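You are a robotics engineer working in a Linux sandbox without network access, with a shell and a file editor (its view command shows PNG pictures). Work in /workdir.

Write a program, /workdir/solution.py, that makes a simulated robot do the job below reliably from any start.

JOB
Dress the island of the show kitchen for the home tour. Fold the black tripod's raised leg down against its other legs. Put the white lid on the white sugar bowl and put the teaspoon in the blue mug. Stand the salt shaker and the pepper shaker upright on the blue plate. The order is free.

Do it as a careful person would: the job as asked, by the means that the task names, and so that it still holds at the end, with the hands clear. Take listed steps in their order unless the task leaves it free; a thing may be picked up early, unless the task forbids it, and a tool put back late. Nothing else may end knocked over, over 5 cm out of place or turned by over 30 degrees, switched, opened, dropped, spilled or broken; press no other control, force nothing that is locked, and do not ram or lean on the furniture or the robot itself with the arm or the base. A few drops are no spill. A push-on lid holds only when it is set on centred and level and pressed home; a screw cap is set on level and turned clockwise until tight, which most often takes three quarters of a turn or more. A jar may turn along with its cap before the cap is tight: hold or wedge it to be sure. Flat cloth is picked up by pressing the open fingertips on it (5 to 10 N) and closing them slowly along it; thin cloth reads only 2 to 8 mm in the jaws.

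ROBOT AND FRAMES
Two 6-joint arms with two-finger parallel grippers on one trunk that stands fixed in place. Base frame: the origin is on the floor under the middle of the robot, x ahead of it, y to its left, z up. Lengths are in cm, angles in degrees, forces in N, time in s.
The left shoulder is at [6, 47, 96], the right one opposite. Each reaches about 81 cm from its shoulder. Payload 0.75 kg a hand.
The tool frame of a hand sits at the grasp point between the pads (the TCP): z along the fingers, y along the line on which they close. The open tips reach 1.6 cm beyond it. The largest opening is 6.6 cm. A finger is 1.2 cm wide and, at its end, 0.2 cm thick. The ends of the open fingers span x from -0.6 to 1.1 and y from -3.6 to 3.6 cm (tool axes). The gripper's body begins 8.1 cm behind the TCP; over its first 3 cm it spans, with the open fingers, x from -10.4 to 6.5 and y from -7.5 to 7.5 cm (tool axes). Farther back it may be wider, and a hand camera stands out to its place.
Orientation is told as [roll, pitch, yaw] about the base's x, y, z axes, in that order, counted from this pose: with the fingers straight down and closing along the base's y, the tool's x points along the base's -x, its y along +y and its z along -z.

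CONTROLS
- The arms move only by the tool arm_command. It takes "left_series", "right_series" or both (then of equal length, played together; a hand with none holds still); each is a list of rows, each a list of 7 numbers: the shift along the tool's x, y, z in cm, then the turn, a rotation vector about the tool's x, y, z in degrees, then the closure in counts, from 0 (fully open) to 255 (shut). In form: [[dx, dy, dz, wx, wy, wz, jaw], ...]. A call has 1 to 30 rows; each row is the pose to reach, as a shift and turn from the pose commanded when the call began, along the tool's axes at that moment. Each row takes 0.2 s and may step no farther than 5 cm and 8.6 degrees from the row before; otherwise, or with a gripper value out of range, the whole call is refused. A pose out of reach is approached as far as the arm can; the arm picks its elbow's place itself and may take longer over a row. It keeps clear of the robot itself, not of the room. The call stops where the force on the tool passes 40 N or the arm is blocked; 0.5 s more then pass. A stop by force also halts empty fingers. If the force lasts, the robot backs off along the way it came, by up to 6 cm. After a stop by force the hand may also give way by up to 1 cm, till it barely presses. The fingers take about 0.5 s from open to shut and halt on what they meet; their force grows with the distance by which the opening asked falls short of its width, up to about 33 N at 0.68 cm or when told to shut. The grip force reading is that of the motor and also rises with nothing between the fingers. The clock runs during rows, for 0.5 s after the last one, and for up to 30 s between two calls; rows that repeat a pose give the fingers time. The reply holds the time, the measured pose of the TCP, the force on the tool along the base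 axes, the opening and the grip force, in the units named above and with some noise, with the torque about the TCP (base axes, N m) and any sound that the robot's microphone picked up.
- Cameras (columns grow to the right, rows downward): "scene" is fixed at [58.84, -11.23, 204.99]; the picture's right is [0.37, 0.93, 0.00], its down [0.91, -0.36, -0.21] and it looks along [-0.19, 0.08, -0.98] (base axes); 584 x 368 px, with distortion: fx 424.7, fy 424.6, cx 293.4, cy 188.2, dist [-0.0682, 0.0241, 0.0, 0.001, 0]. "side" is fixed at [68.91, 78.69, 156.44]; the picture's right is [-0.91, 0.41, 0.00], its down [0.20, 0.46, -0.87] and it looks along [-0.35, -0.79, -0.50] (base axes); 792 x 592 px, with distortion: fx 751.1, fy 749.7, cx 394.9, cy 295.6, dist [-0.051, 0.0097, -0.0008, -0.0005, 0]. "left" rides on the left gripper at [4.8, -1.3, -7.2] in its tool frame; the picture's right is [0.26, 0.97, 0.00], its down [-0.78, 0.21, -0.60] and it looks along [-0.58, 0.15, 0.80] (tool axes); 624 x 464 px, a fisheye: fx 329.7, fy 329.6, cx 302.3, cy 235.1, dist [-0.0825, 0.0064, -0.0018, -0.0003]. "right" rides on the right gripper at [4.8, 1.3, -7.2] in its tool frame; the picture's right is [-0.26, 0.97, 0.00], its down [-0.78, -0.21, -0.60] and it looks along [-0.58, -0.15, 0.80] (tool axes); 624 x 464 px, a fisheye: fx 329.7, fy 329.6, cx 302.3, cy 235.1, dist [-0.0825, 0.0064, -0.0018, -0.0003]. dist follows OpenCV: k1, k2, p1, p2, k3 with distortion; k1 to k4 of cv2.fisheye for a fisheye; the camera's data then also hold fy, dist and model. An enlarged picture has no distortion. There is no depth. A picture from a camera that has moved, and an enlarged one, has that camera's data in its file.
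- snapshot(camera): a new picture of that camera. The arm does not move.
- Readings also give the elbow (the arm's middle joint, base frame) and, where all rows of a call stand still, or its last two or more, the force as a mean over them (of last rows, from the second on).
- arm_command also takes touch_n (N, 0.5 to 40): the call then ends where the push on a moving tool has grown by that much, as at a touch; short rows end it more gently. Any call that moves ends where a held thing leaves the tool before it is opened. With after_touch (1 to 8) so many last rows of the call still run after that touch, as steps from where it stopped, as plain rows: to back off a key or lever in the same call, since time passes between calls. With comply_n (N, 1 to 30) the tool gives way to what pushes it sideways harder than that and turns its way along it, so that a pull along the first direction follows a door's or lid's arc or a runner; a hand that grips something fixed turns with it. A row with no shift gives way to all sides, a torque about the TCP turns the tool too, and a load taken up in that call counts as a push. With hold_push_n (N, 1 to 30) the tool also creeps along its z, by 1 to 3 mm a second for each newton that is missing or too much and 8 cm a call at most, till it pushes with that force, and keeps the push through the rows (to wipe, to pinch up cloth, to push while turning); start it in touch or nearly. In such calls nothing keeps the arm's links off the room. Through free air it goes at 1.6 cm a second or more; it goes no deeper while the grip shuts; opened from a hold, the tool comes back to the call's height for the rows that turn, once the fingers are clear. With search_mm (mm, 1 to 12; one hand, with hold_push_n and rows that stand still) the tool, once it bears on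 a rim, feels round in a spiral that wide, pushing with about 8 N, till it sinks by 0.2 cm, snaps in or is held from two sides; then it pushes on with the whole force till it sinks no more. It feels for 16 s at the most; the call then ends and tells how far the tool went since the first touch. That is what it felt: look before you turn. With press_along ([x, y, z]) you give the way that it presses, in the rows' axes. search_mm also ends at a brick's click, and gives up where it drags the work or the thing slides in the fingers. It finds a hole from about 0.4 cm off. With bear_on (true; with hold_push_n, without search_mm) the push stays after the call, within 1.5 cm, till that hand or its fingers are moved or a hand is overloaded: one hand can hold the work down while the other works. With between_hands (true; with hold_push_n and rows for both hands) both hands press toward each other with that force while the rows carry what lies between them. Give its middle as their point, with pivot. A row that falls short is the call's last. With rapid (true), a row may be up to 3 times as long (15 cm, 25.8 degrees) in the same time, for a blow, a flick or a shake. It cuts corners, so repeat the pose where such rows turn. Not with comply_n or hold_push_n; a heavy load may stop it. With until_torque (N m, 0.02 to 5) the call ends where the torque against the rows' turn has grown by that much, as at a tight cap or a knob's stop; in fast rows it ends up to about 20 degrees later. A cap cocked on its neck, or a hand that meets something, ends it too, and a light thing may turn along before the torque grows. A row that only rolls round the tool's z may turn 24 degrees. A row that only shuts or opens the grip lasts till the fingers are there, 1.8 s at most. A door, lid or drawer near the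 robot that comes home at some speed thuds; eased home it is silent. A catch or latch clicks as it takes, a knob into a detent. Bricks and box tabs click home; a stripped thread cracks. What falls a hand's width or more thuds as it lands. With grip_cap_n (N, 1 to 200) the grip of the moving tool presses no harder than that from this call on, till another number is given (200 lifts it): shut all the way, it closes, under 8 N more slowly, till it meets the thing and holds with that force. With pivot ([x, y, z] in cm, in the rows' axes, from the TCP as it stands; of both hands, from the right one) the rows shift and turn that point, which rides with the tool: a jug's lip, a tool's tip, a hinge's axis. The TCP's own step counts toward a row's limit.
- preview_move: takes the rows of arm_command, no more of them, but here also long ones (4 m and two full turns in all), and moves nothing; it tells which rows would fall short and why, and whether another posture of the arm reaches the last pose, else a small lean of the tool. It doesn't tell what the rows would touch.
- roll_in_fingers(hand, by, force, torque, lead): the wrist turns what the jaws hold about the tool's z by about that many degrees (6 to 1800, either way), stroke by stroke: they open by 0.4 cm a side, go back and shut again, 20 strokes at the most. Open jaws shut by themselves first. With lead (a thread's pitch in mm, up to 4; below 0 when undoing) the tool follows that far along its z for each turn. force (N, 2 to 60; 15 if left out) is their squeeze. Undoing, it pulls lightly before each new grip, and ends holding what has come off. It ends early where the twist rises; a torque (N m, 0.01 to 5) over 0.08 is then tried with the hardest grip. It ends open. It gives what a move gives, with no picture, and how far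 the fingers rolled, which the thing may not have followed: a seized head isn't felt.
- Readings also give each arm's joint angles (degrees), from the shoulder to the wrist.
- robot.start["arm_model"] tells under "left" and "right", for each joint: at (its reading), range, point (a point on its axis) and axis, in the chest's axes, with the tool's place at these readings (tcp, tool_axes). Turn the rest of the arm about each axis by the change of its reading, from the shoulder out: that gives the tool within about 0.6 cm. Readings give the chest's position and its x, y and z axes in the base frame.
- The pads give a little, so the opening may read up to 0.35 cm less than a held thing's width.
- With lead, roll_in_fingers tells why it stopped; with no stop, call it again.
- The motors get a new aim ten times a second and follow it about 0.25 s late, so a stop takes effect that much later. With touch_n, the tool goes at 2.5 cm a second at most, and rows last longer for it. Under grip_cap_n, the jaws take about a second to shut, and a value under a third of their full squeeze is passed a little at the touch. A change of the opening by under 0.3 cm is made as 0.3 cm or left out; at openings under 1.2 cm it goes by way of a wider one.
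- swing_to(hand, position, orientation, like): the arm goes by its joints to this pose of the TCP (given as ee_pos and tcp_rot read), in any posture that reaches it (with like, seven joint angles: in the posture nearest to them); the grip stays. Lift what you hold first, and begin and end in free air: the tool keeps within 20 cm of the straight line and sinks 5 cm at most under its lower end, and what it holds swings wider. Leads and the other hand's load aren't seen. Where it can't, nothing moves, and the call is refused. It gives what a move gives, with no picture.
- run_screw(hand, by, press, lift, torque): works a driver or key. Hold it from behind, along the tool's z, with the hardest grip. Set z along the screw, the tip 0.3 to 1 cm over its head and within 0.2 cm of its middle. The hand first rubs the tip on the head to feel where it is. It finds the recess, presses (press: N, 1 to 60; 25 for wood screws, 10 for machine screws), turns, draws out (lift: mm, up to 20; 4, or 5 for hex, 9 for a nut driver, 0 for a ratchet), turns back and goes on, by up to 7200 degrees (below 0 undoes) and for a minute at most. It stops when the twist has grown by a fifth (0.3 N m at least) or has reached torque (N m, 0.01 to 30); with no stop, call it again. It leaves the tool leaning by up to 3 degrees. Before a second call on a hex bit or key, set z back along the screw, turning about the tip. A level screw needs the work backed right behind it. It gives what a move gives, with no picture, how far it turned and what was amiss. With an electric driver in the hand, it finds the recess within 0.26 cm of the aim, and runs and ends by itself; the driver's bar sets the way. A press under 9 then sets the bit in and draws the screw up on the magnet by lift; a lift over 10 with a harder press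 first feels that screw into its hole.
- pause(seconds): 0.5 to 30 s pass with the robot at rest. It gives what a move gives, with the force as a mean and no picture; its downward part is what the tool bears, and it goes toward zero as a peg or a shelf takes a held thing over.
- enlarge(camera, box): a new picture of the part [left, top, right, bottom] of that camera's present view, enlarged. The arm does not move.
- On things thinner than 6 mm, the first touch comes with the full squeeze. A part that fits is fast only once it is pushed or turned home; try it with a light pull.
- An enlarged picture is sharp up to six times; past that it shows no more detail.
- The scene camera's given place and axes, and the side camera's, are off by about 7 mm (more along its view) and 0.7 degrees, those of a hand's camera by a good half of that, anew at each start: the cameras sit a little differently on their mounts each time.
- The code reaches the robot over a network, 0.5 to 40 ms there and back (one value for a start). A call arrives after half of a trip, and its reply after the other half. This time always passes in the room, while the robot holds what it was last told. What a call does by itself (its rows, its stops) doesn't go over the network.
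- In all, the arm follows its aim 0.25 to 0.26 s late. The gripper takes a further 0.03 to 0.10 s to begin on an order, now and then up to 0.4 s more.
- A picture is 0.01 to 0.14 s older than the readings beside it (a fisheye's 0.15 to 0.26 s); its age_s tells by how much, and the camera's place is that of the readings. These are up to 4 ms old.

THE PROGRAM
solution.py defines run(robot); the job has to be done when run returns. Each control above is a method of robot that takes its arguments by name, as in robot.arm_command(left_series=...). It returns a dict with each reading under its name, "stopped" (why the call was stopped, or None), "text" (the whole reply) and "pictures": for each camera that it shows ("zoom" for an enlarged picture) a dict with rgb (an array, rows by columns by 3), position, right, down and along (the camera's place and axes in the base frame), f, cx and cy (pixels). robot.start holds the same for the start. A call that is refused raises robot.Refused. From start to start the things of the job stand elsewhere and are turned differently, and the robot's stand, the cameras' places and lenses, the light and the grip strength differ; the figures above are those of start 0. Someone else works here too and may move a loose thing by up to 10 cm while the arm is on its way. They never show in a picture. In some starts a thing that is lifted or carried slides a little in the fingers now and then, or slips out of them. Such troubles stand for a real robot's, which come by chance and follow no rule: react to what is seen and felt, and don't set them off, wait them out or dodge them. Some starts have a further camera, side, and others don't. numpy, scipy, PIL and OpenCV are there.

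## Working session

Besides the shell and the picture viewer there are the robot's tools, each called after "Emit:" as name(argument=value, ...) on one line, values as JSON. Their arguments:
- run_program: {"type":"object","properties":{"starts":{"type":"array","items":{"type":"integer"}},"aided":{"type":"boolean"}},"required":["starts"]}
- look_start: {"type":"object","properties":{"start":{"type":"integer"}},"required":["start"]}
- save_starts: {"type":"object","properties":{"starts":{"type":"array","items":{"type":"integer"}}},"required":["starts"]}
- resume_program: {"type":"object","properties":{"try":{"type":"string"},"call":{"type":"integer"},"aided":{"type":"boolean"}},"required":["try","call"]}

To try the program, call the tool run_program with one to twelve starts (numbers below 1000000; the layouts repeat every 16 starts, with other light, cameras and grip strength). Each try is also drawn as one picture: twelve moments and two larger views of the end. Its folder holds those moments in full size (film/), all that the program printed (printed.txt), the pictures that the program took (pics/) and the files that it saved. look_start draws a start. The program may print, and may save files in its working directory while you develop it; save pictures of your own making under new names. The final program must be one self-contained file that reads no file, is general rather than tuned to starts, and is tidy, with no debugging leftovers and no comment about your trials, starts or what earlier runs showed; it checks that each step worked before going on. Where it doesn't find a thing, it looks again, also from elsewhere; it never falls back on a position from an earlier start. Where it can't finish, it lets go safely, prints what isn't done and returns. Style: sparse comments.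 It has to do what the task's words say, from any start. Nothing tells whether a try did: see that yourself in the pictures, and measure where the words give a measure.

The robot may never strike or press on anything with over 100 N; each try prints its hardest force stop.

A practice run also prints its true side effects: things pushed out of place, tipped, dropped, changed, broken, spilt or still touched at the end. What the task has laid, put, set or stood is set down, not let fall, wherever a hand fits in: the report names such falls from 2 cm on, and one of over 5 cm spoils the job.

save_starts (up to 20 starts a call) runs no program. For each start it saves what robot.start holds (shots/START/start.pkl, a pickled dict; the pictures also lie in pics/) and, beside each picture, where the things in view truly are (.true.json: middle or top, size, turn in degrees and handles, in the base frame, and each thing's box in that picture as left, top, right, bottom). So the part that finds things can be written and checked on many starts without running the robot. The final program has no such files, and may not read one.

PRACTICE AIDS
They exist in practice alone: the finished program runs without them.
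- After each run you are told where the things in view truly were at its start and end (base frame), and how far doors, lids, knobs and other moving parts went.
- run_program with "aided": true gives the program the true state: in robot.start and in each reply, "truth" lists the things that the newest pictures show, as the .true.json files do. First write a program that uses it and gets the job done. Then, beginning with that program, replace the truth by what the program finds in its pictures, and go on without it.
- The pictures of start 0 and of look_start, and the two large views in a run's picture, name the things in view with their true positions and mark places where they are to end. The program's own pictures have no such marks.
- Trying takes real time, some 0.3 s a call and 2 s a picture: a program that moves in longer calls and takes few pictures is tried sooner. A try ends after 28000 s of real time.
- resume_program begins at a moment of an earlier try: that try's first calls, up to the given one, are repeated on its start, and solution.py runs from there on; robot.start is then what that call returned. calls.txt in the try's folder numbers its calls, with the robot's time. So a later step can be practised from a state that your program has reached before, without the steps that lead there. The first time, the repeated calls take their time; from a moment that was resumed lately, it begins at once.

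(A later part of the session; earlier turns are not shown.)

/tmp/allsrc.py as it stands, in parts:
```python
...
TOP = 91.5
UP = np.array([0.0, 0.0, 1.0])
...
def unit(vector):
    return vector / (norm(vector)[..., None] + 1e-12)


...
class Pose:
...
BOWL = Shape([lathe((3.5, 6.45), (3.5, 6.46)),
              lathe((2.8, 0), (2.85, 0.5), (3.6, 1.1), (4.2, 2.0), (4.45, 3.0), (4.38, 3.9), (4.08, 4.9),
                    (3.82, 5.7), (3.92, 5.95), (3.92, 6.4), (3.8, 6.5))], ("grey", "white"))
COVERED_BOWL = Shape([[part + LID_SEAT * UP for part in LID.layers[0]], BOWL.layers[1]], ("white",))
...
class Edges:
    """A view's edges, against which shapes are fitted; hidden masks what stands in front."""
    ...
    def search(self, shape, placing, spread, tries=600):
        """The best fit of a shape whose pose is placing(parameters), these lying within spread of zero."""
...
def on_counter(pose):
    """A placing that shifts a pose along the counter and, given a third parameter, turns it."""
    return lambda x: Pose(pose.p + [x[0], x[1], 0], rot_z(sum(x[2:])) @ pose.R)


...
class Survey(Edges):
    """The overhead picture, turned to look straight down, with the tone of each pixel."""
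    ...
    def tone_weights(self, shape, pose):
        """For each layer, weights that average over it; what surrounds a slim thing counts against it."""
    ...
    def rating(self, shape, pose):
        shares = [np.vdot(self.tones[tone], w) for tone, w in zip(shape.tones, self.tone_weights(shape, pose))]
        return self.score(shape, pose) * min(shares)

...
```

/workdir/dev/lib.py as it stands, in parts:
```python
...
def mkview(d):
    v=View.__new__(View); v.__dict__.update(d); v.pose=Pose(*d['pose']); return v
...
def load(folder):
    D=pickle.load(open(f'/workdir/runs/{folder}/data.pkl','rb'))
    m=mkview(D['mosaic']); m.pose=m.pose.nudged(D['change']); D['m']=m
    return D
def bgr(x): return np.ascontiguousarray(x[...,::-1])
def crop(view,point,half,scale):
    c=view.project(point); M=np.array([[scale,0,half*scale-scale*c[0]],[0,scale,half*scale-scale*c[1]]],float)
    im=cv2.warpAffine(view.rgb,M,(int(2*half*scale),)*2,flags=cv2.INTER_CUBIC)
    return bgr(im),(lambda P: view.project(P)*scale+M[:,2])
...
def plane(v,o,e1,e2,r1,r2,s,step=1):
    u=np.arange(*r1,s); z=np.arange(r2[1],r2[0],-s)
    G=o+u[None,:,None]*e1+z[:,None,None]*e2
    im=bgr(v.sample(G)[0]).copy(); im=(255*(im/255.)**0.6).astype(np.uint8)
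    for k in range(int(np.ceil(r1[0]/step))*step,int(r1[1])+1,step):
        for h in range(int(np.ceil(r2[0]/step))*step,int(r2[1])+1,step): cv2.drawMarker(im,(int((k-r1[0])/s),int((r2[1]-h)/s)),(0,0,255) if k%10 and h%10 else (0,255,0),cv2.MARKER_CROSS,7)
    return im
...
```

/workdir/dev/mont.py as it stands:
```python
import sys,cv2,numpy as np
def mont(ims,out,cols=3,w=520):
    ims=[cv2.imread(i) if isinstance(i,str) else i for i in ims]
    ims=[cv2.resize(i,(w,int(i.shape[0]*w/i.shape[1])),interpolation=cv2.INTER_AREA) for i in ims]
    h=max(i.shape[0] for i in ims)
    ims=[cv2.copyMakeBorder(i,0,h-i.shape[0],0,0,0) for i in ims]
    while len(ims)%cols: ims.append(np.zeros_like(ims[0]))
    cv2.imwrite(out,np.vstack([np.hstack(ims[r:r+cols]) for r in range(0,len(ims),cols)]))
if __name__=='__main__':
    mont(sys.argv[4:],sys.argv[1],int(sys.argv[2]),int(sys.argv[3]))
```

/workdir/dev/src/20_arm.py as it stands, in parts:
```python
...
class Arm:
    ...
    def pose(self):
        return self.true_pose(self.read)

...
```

View /workdir/dev/m.png

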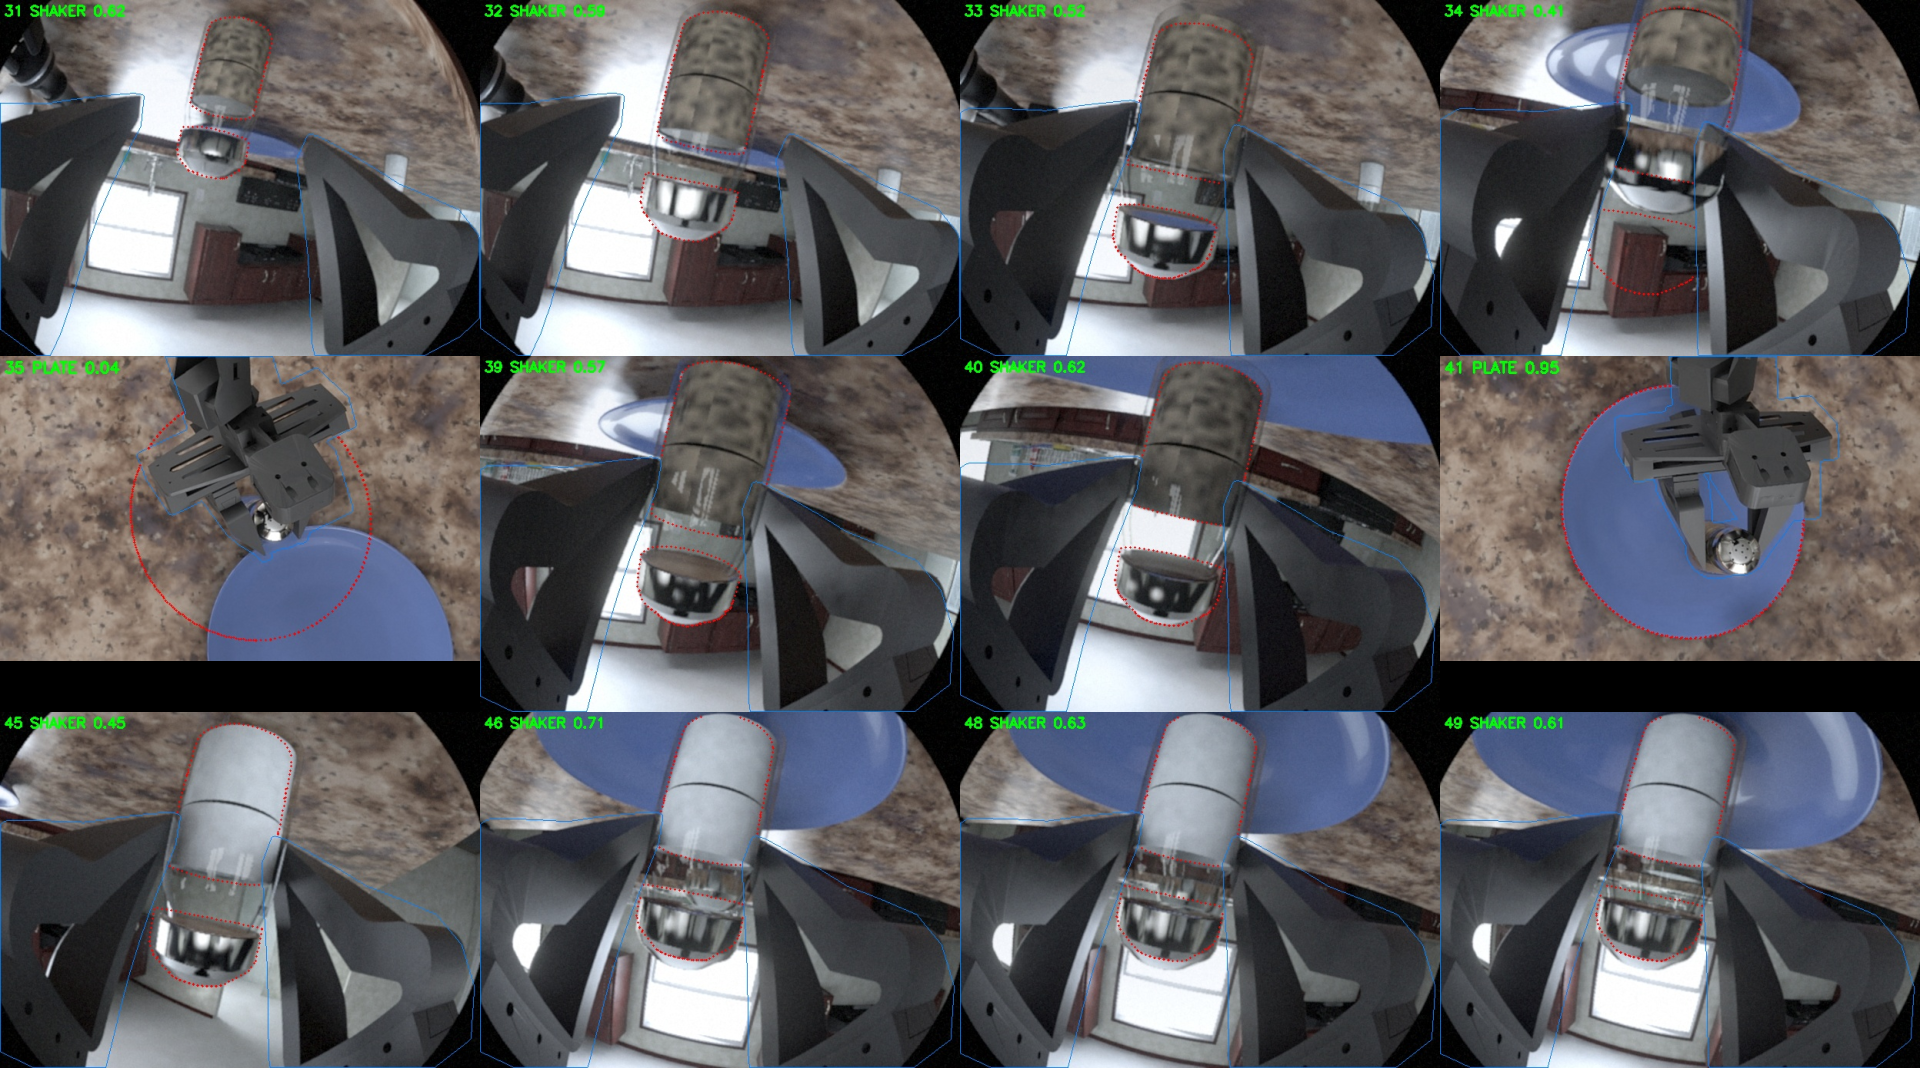

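View /workdir/dev/m2.png

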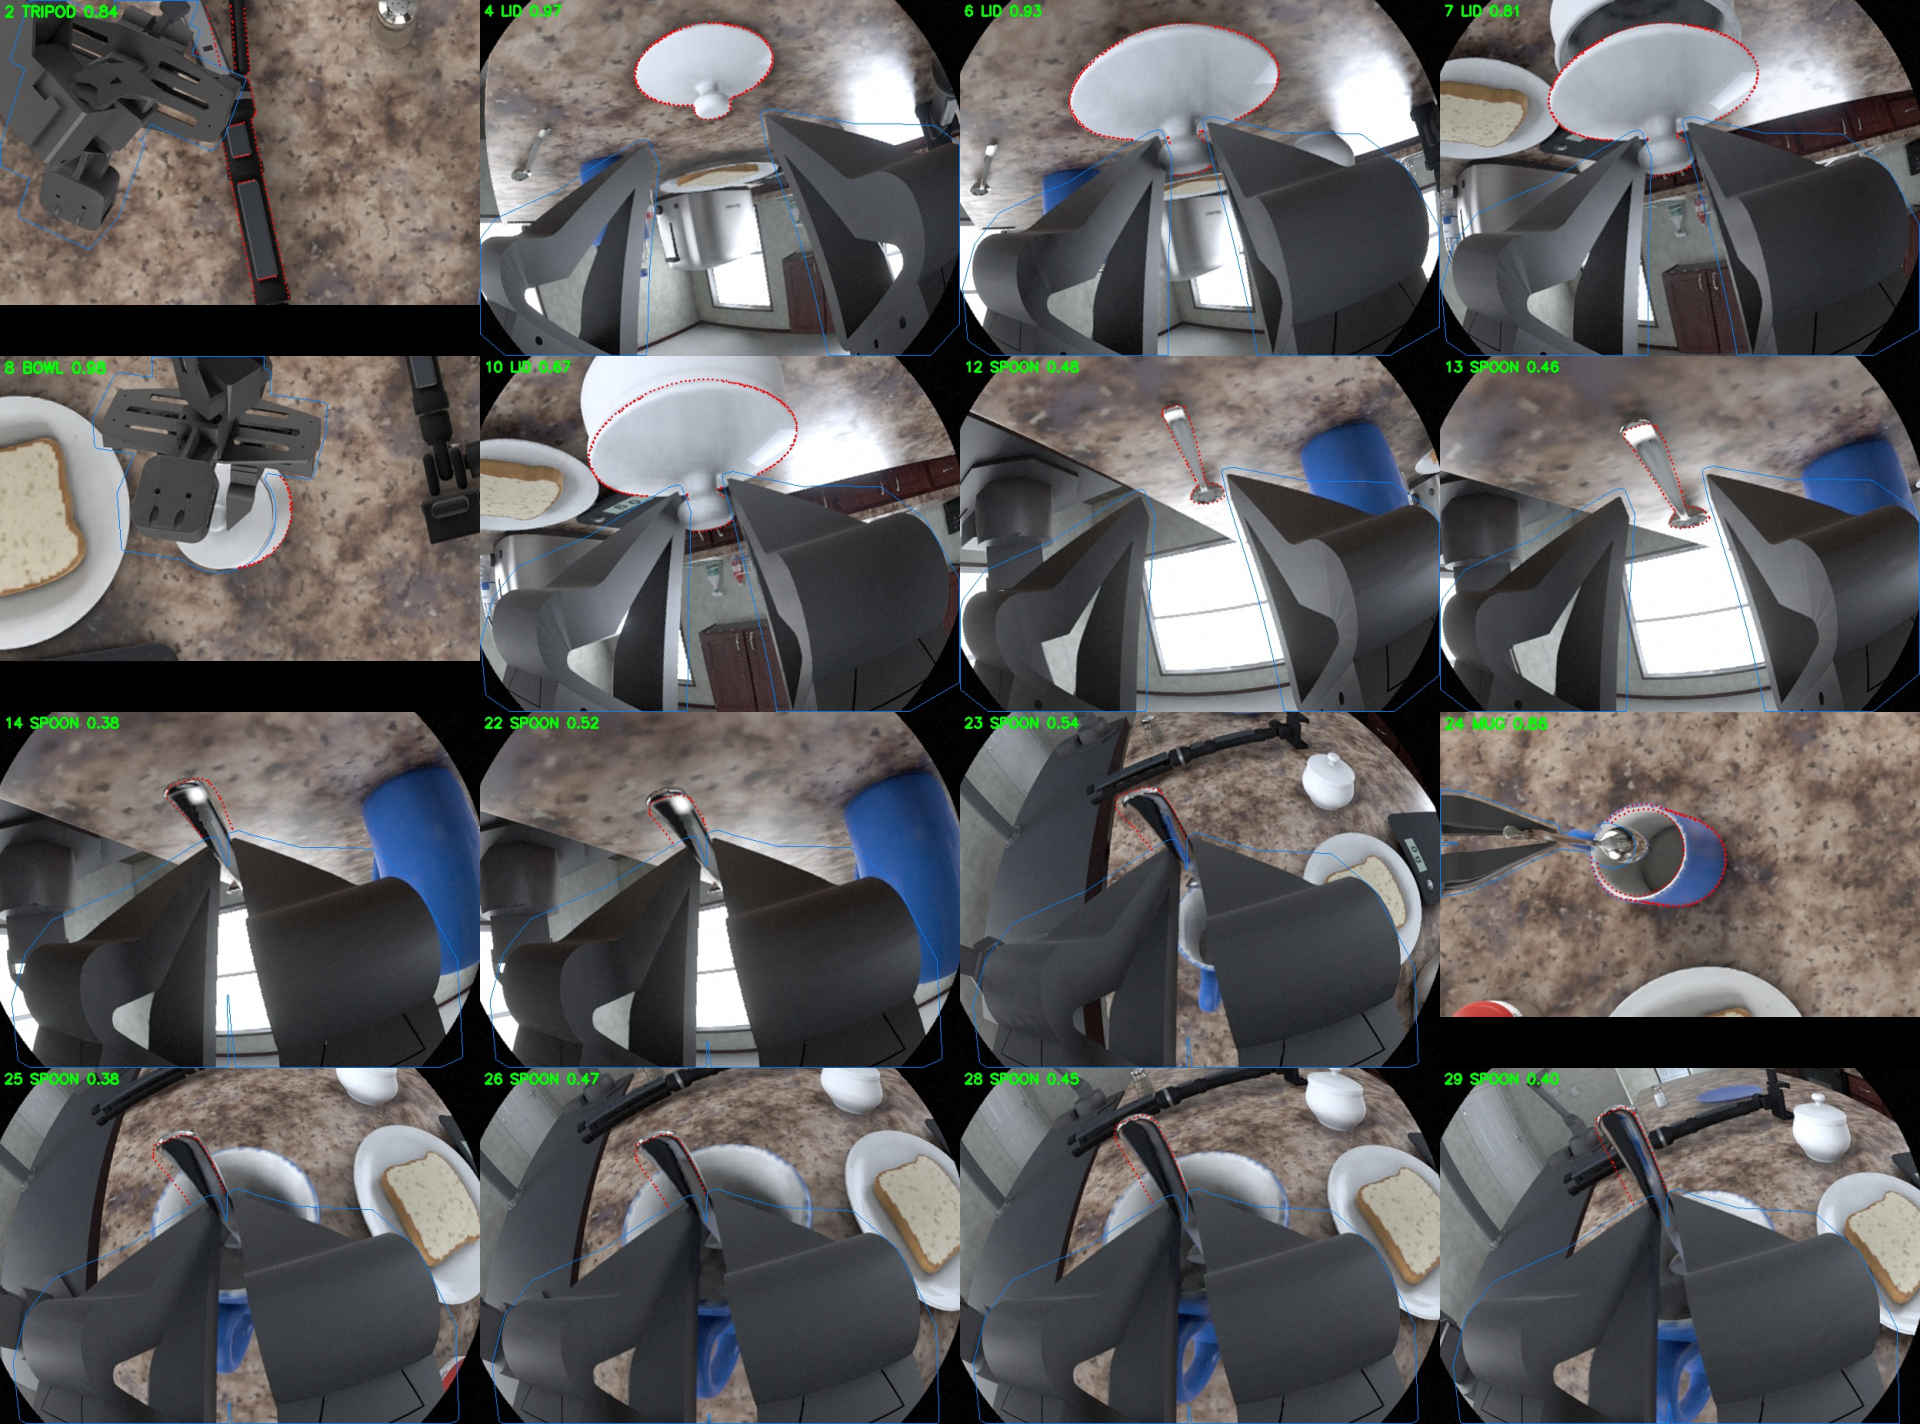

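```bash
cd /workdir && cat >> dev/lib.py <<'E'
def survey_of(folder,n):
    d=pickle.load(open(f'/workdir/runs/{folder}/s{n:02d}.pkl','rb')); v=mkview(d); v.rgb=bgr(cv2.imread(f'/workdir/runs/{folder}/s{n:02d}.jpg')); return Survey(v)
def edges_of(folder,n):
    d=pickle.load(open(f'/workdir/runs/{folder}/v{n:02d}.pkl','rb')); v=mkview(d['view']); h,w=v.rgb.shape[:2]
    return Edges(v,np.unpackbits(d['hidden'])[:h*w].reshape(h,w).copy()),Pose(*d['pose']),d
E
cat > /tmp/a.py <<'E'
import sys,time; sys.path.insert(0,'/workdir/dev')
from lib import *
ims=[]
for n in (3,50):
    S=survey_of('012_start5',n); b=Pose(np.array([64.6,-24.9,TOP]))
    for sh in (BOWL,COVERED_BOWL):
        x,sc=S.search(sh,on_counter(b),[.6,.6]); P=on_counter(b)(x)
        print(n,x,sc,S.rating(sh,P),[np.vdot(S.tones['white'],w) for w in S.tone_weights(sh,P)])
    for p in ([64.6,-24.9,97],[44,-45.4,100],[74.3,23.5,97] if n==50 else [62,18,93],[33,-11,95]):
        ims.append(crop(S.view,np.array(p),100,2.4)[0])
mont(ims,'dev/m.png',4,480)
ims=[]
for n in (32,44):
    E,P,d=edges_of('012_start5',n); v=E.view; e=unit(np.cross(UP,P.p-v.pose.p))
    ims.append(plane(v,P.p,e,UP,(-3,3),(-1,10),0.012))
cv2.imwrite('dev/m2.png',np.hstack(ims))
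E
python /tmp/a.py
```

```text
3 [0.   0.01] 0.9563902773080937 0.94456303 [np.float32(0.099583045), np.float32(0.98763347)]
3 [0.   0.01] 0.8348740997540777 0.22858386 [np.float32(0.2737944), np.float32(0.9856093)]
50 [ 0.01 -0.01] 0.7942798610841625 0.7520724 [np.float32(0.9468607), np.float32(0.96043277)]
50 [0.05 0.03] 0.8199863346905671 0.7761297 [np.float32(0.94651544), np.float32(0.942212)]
```

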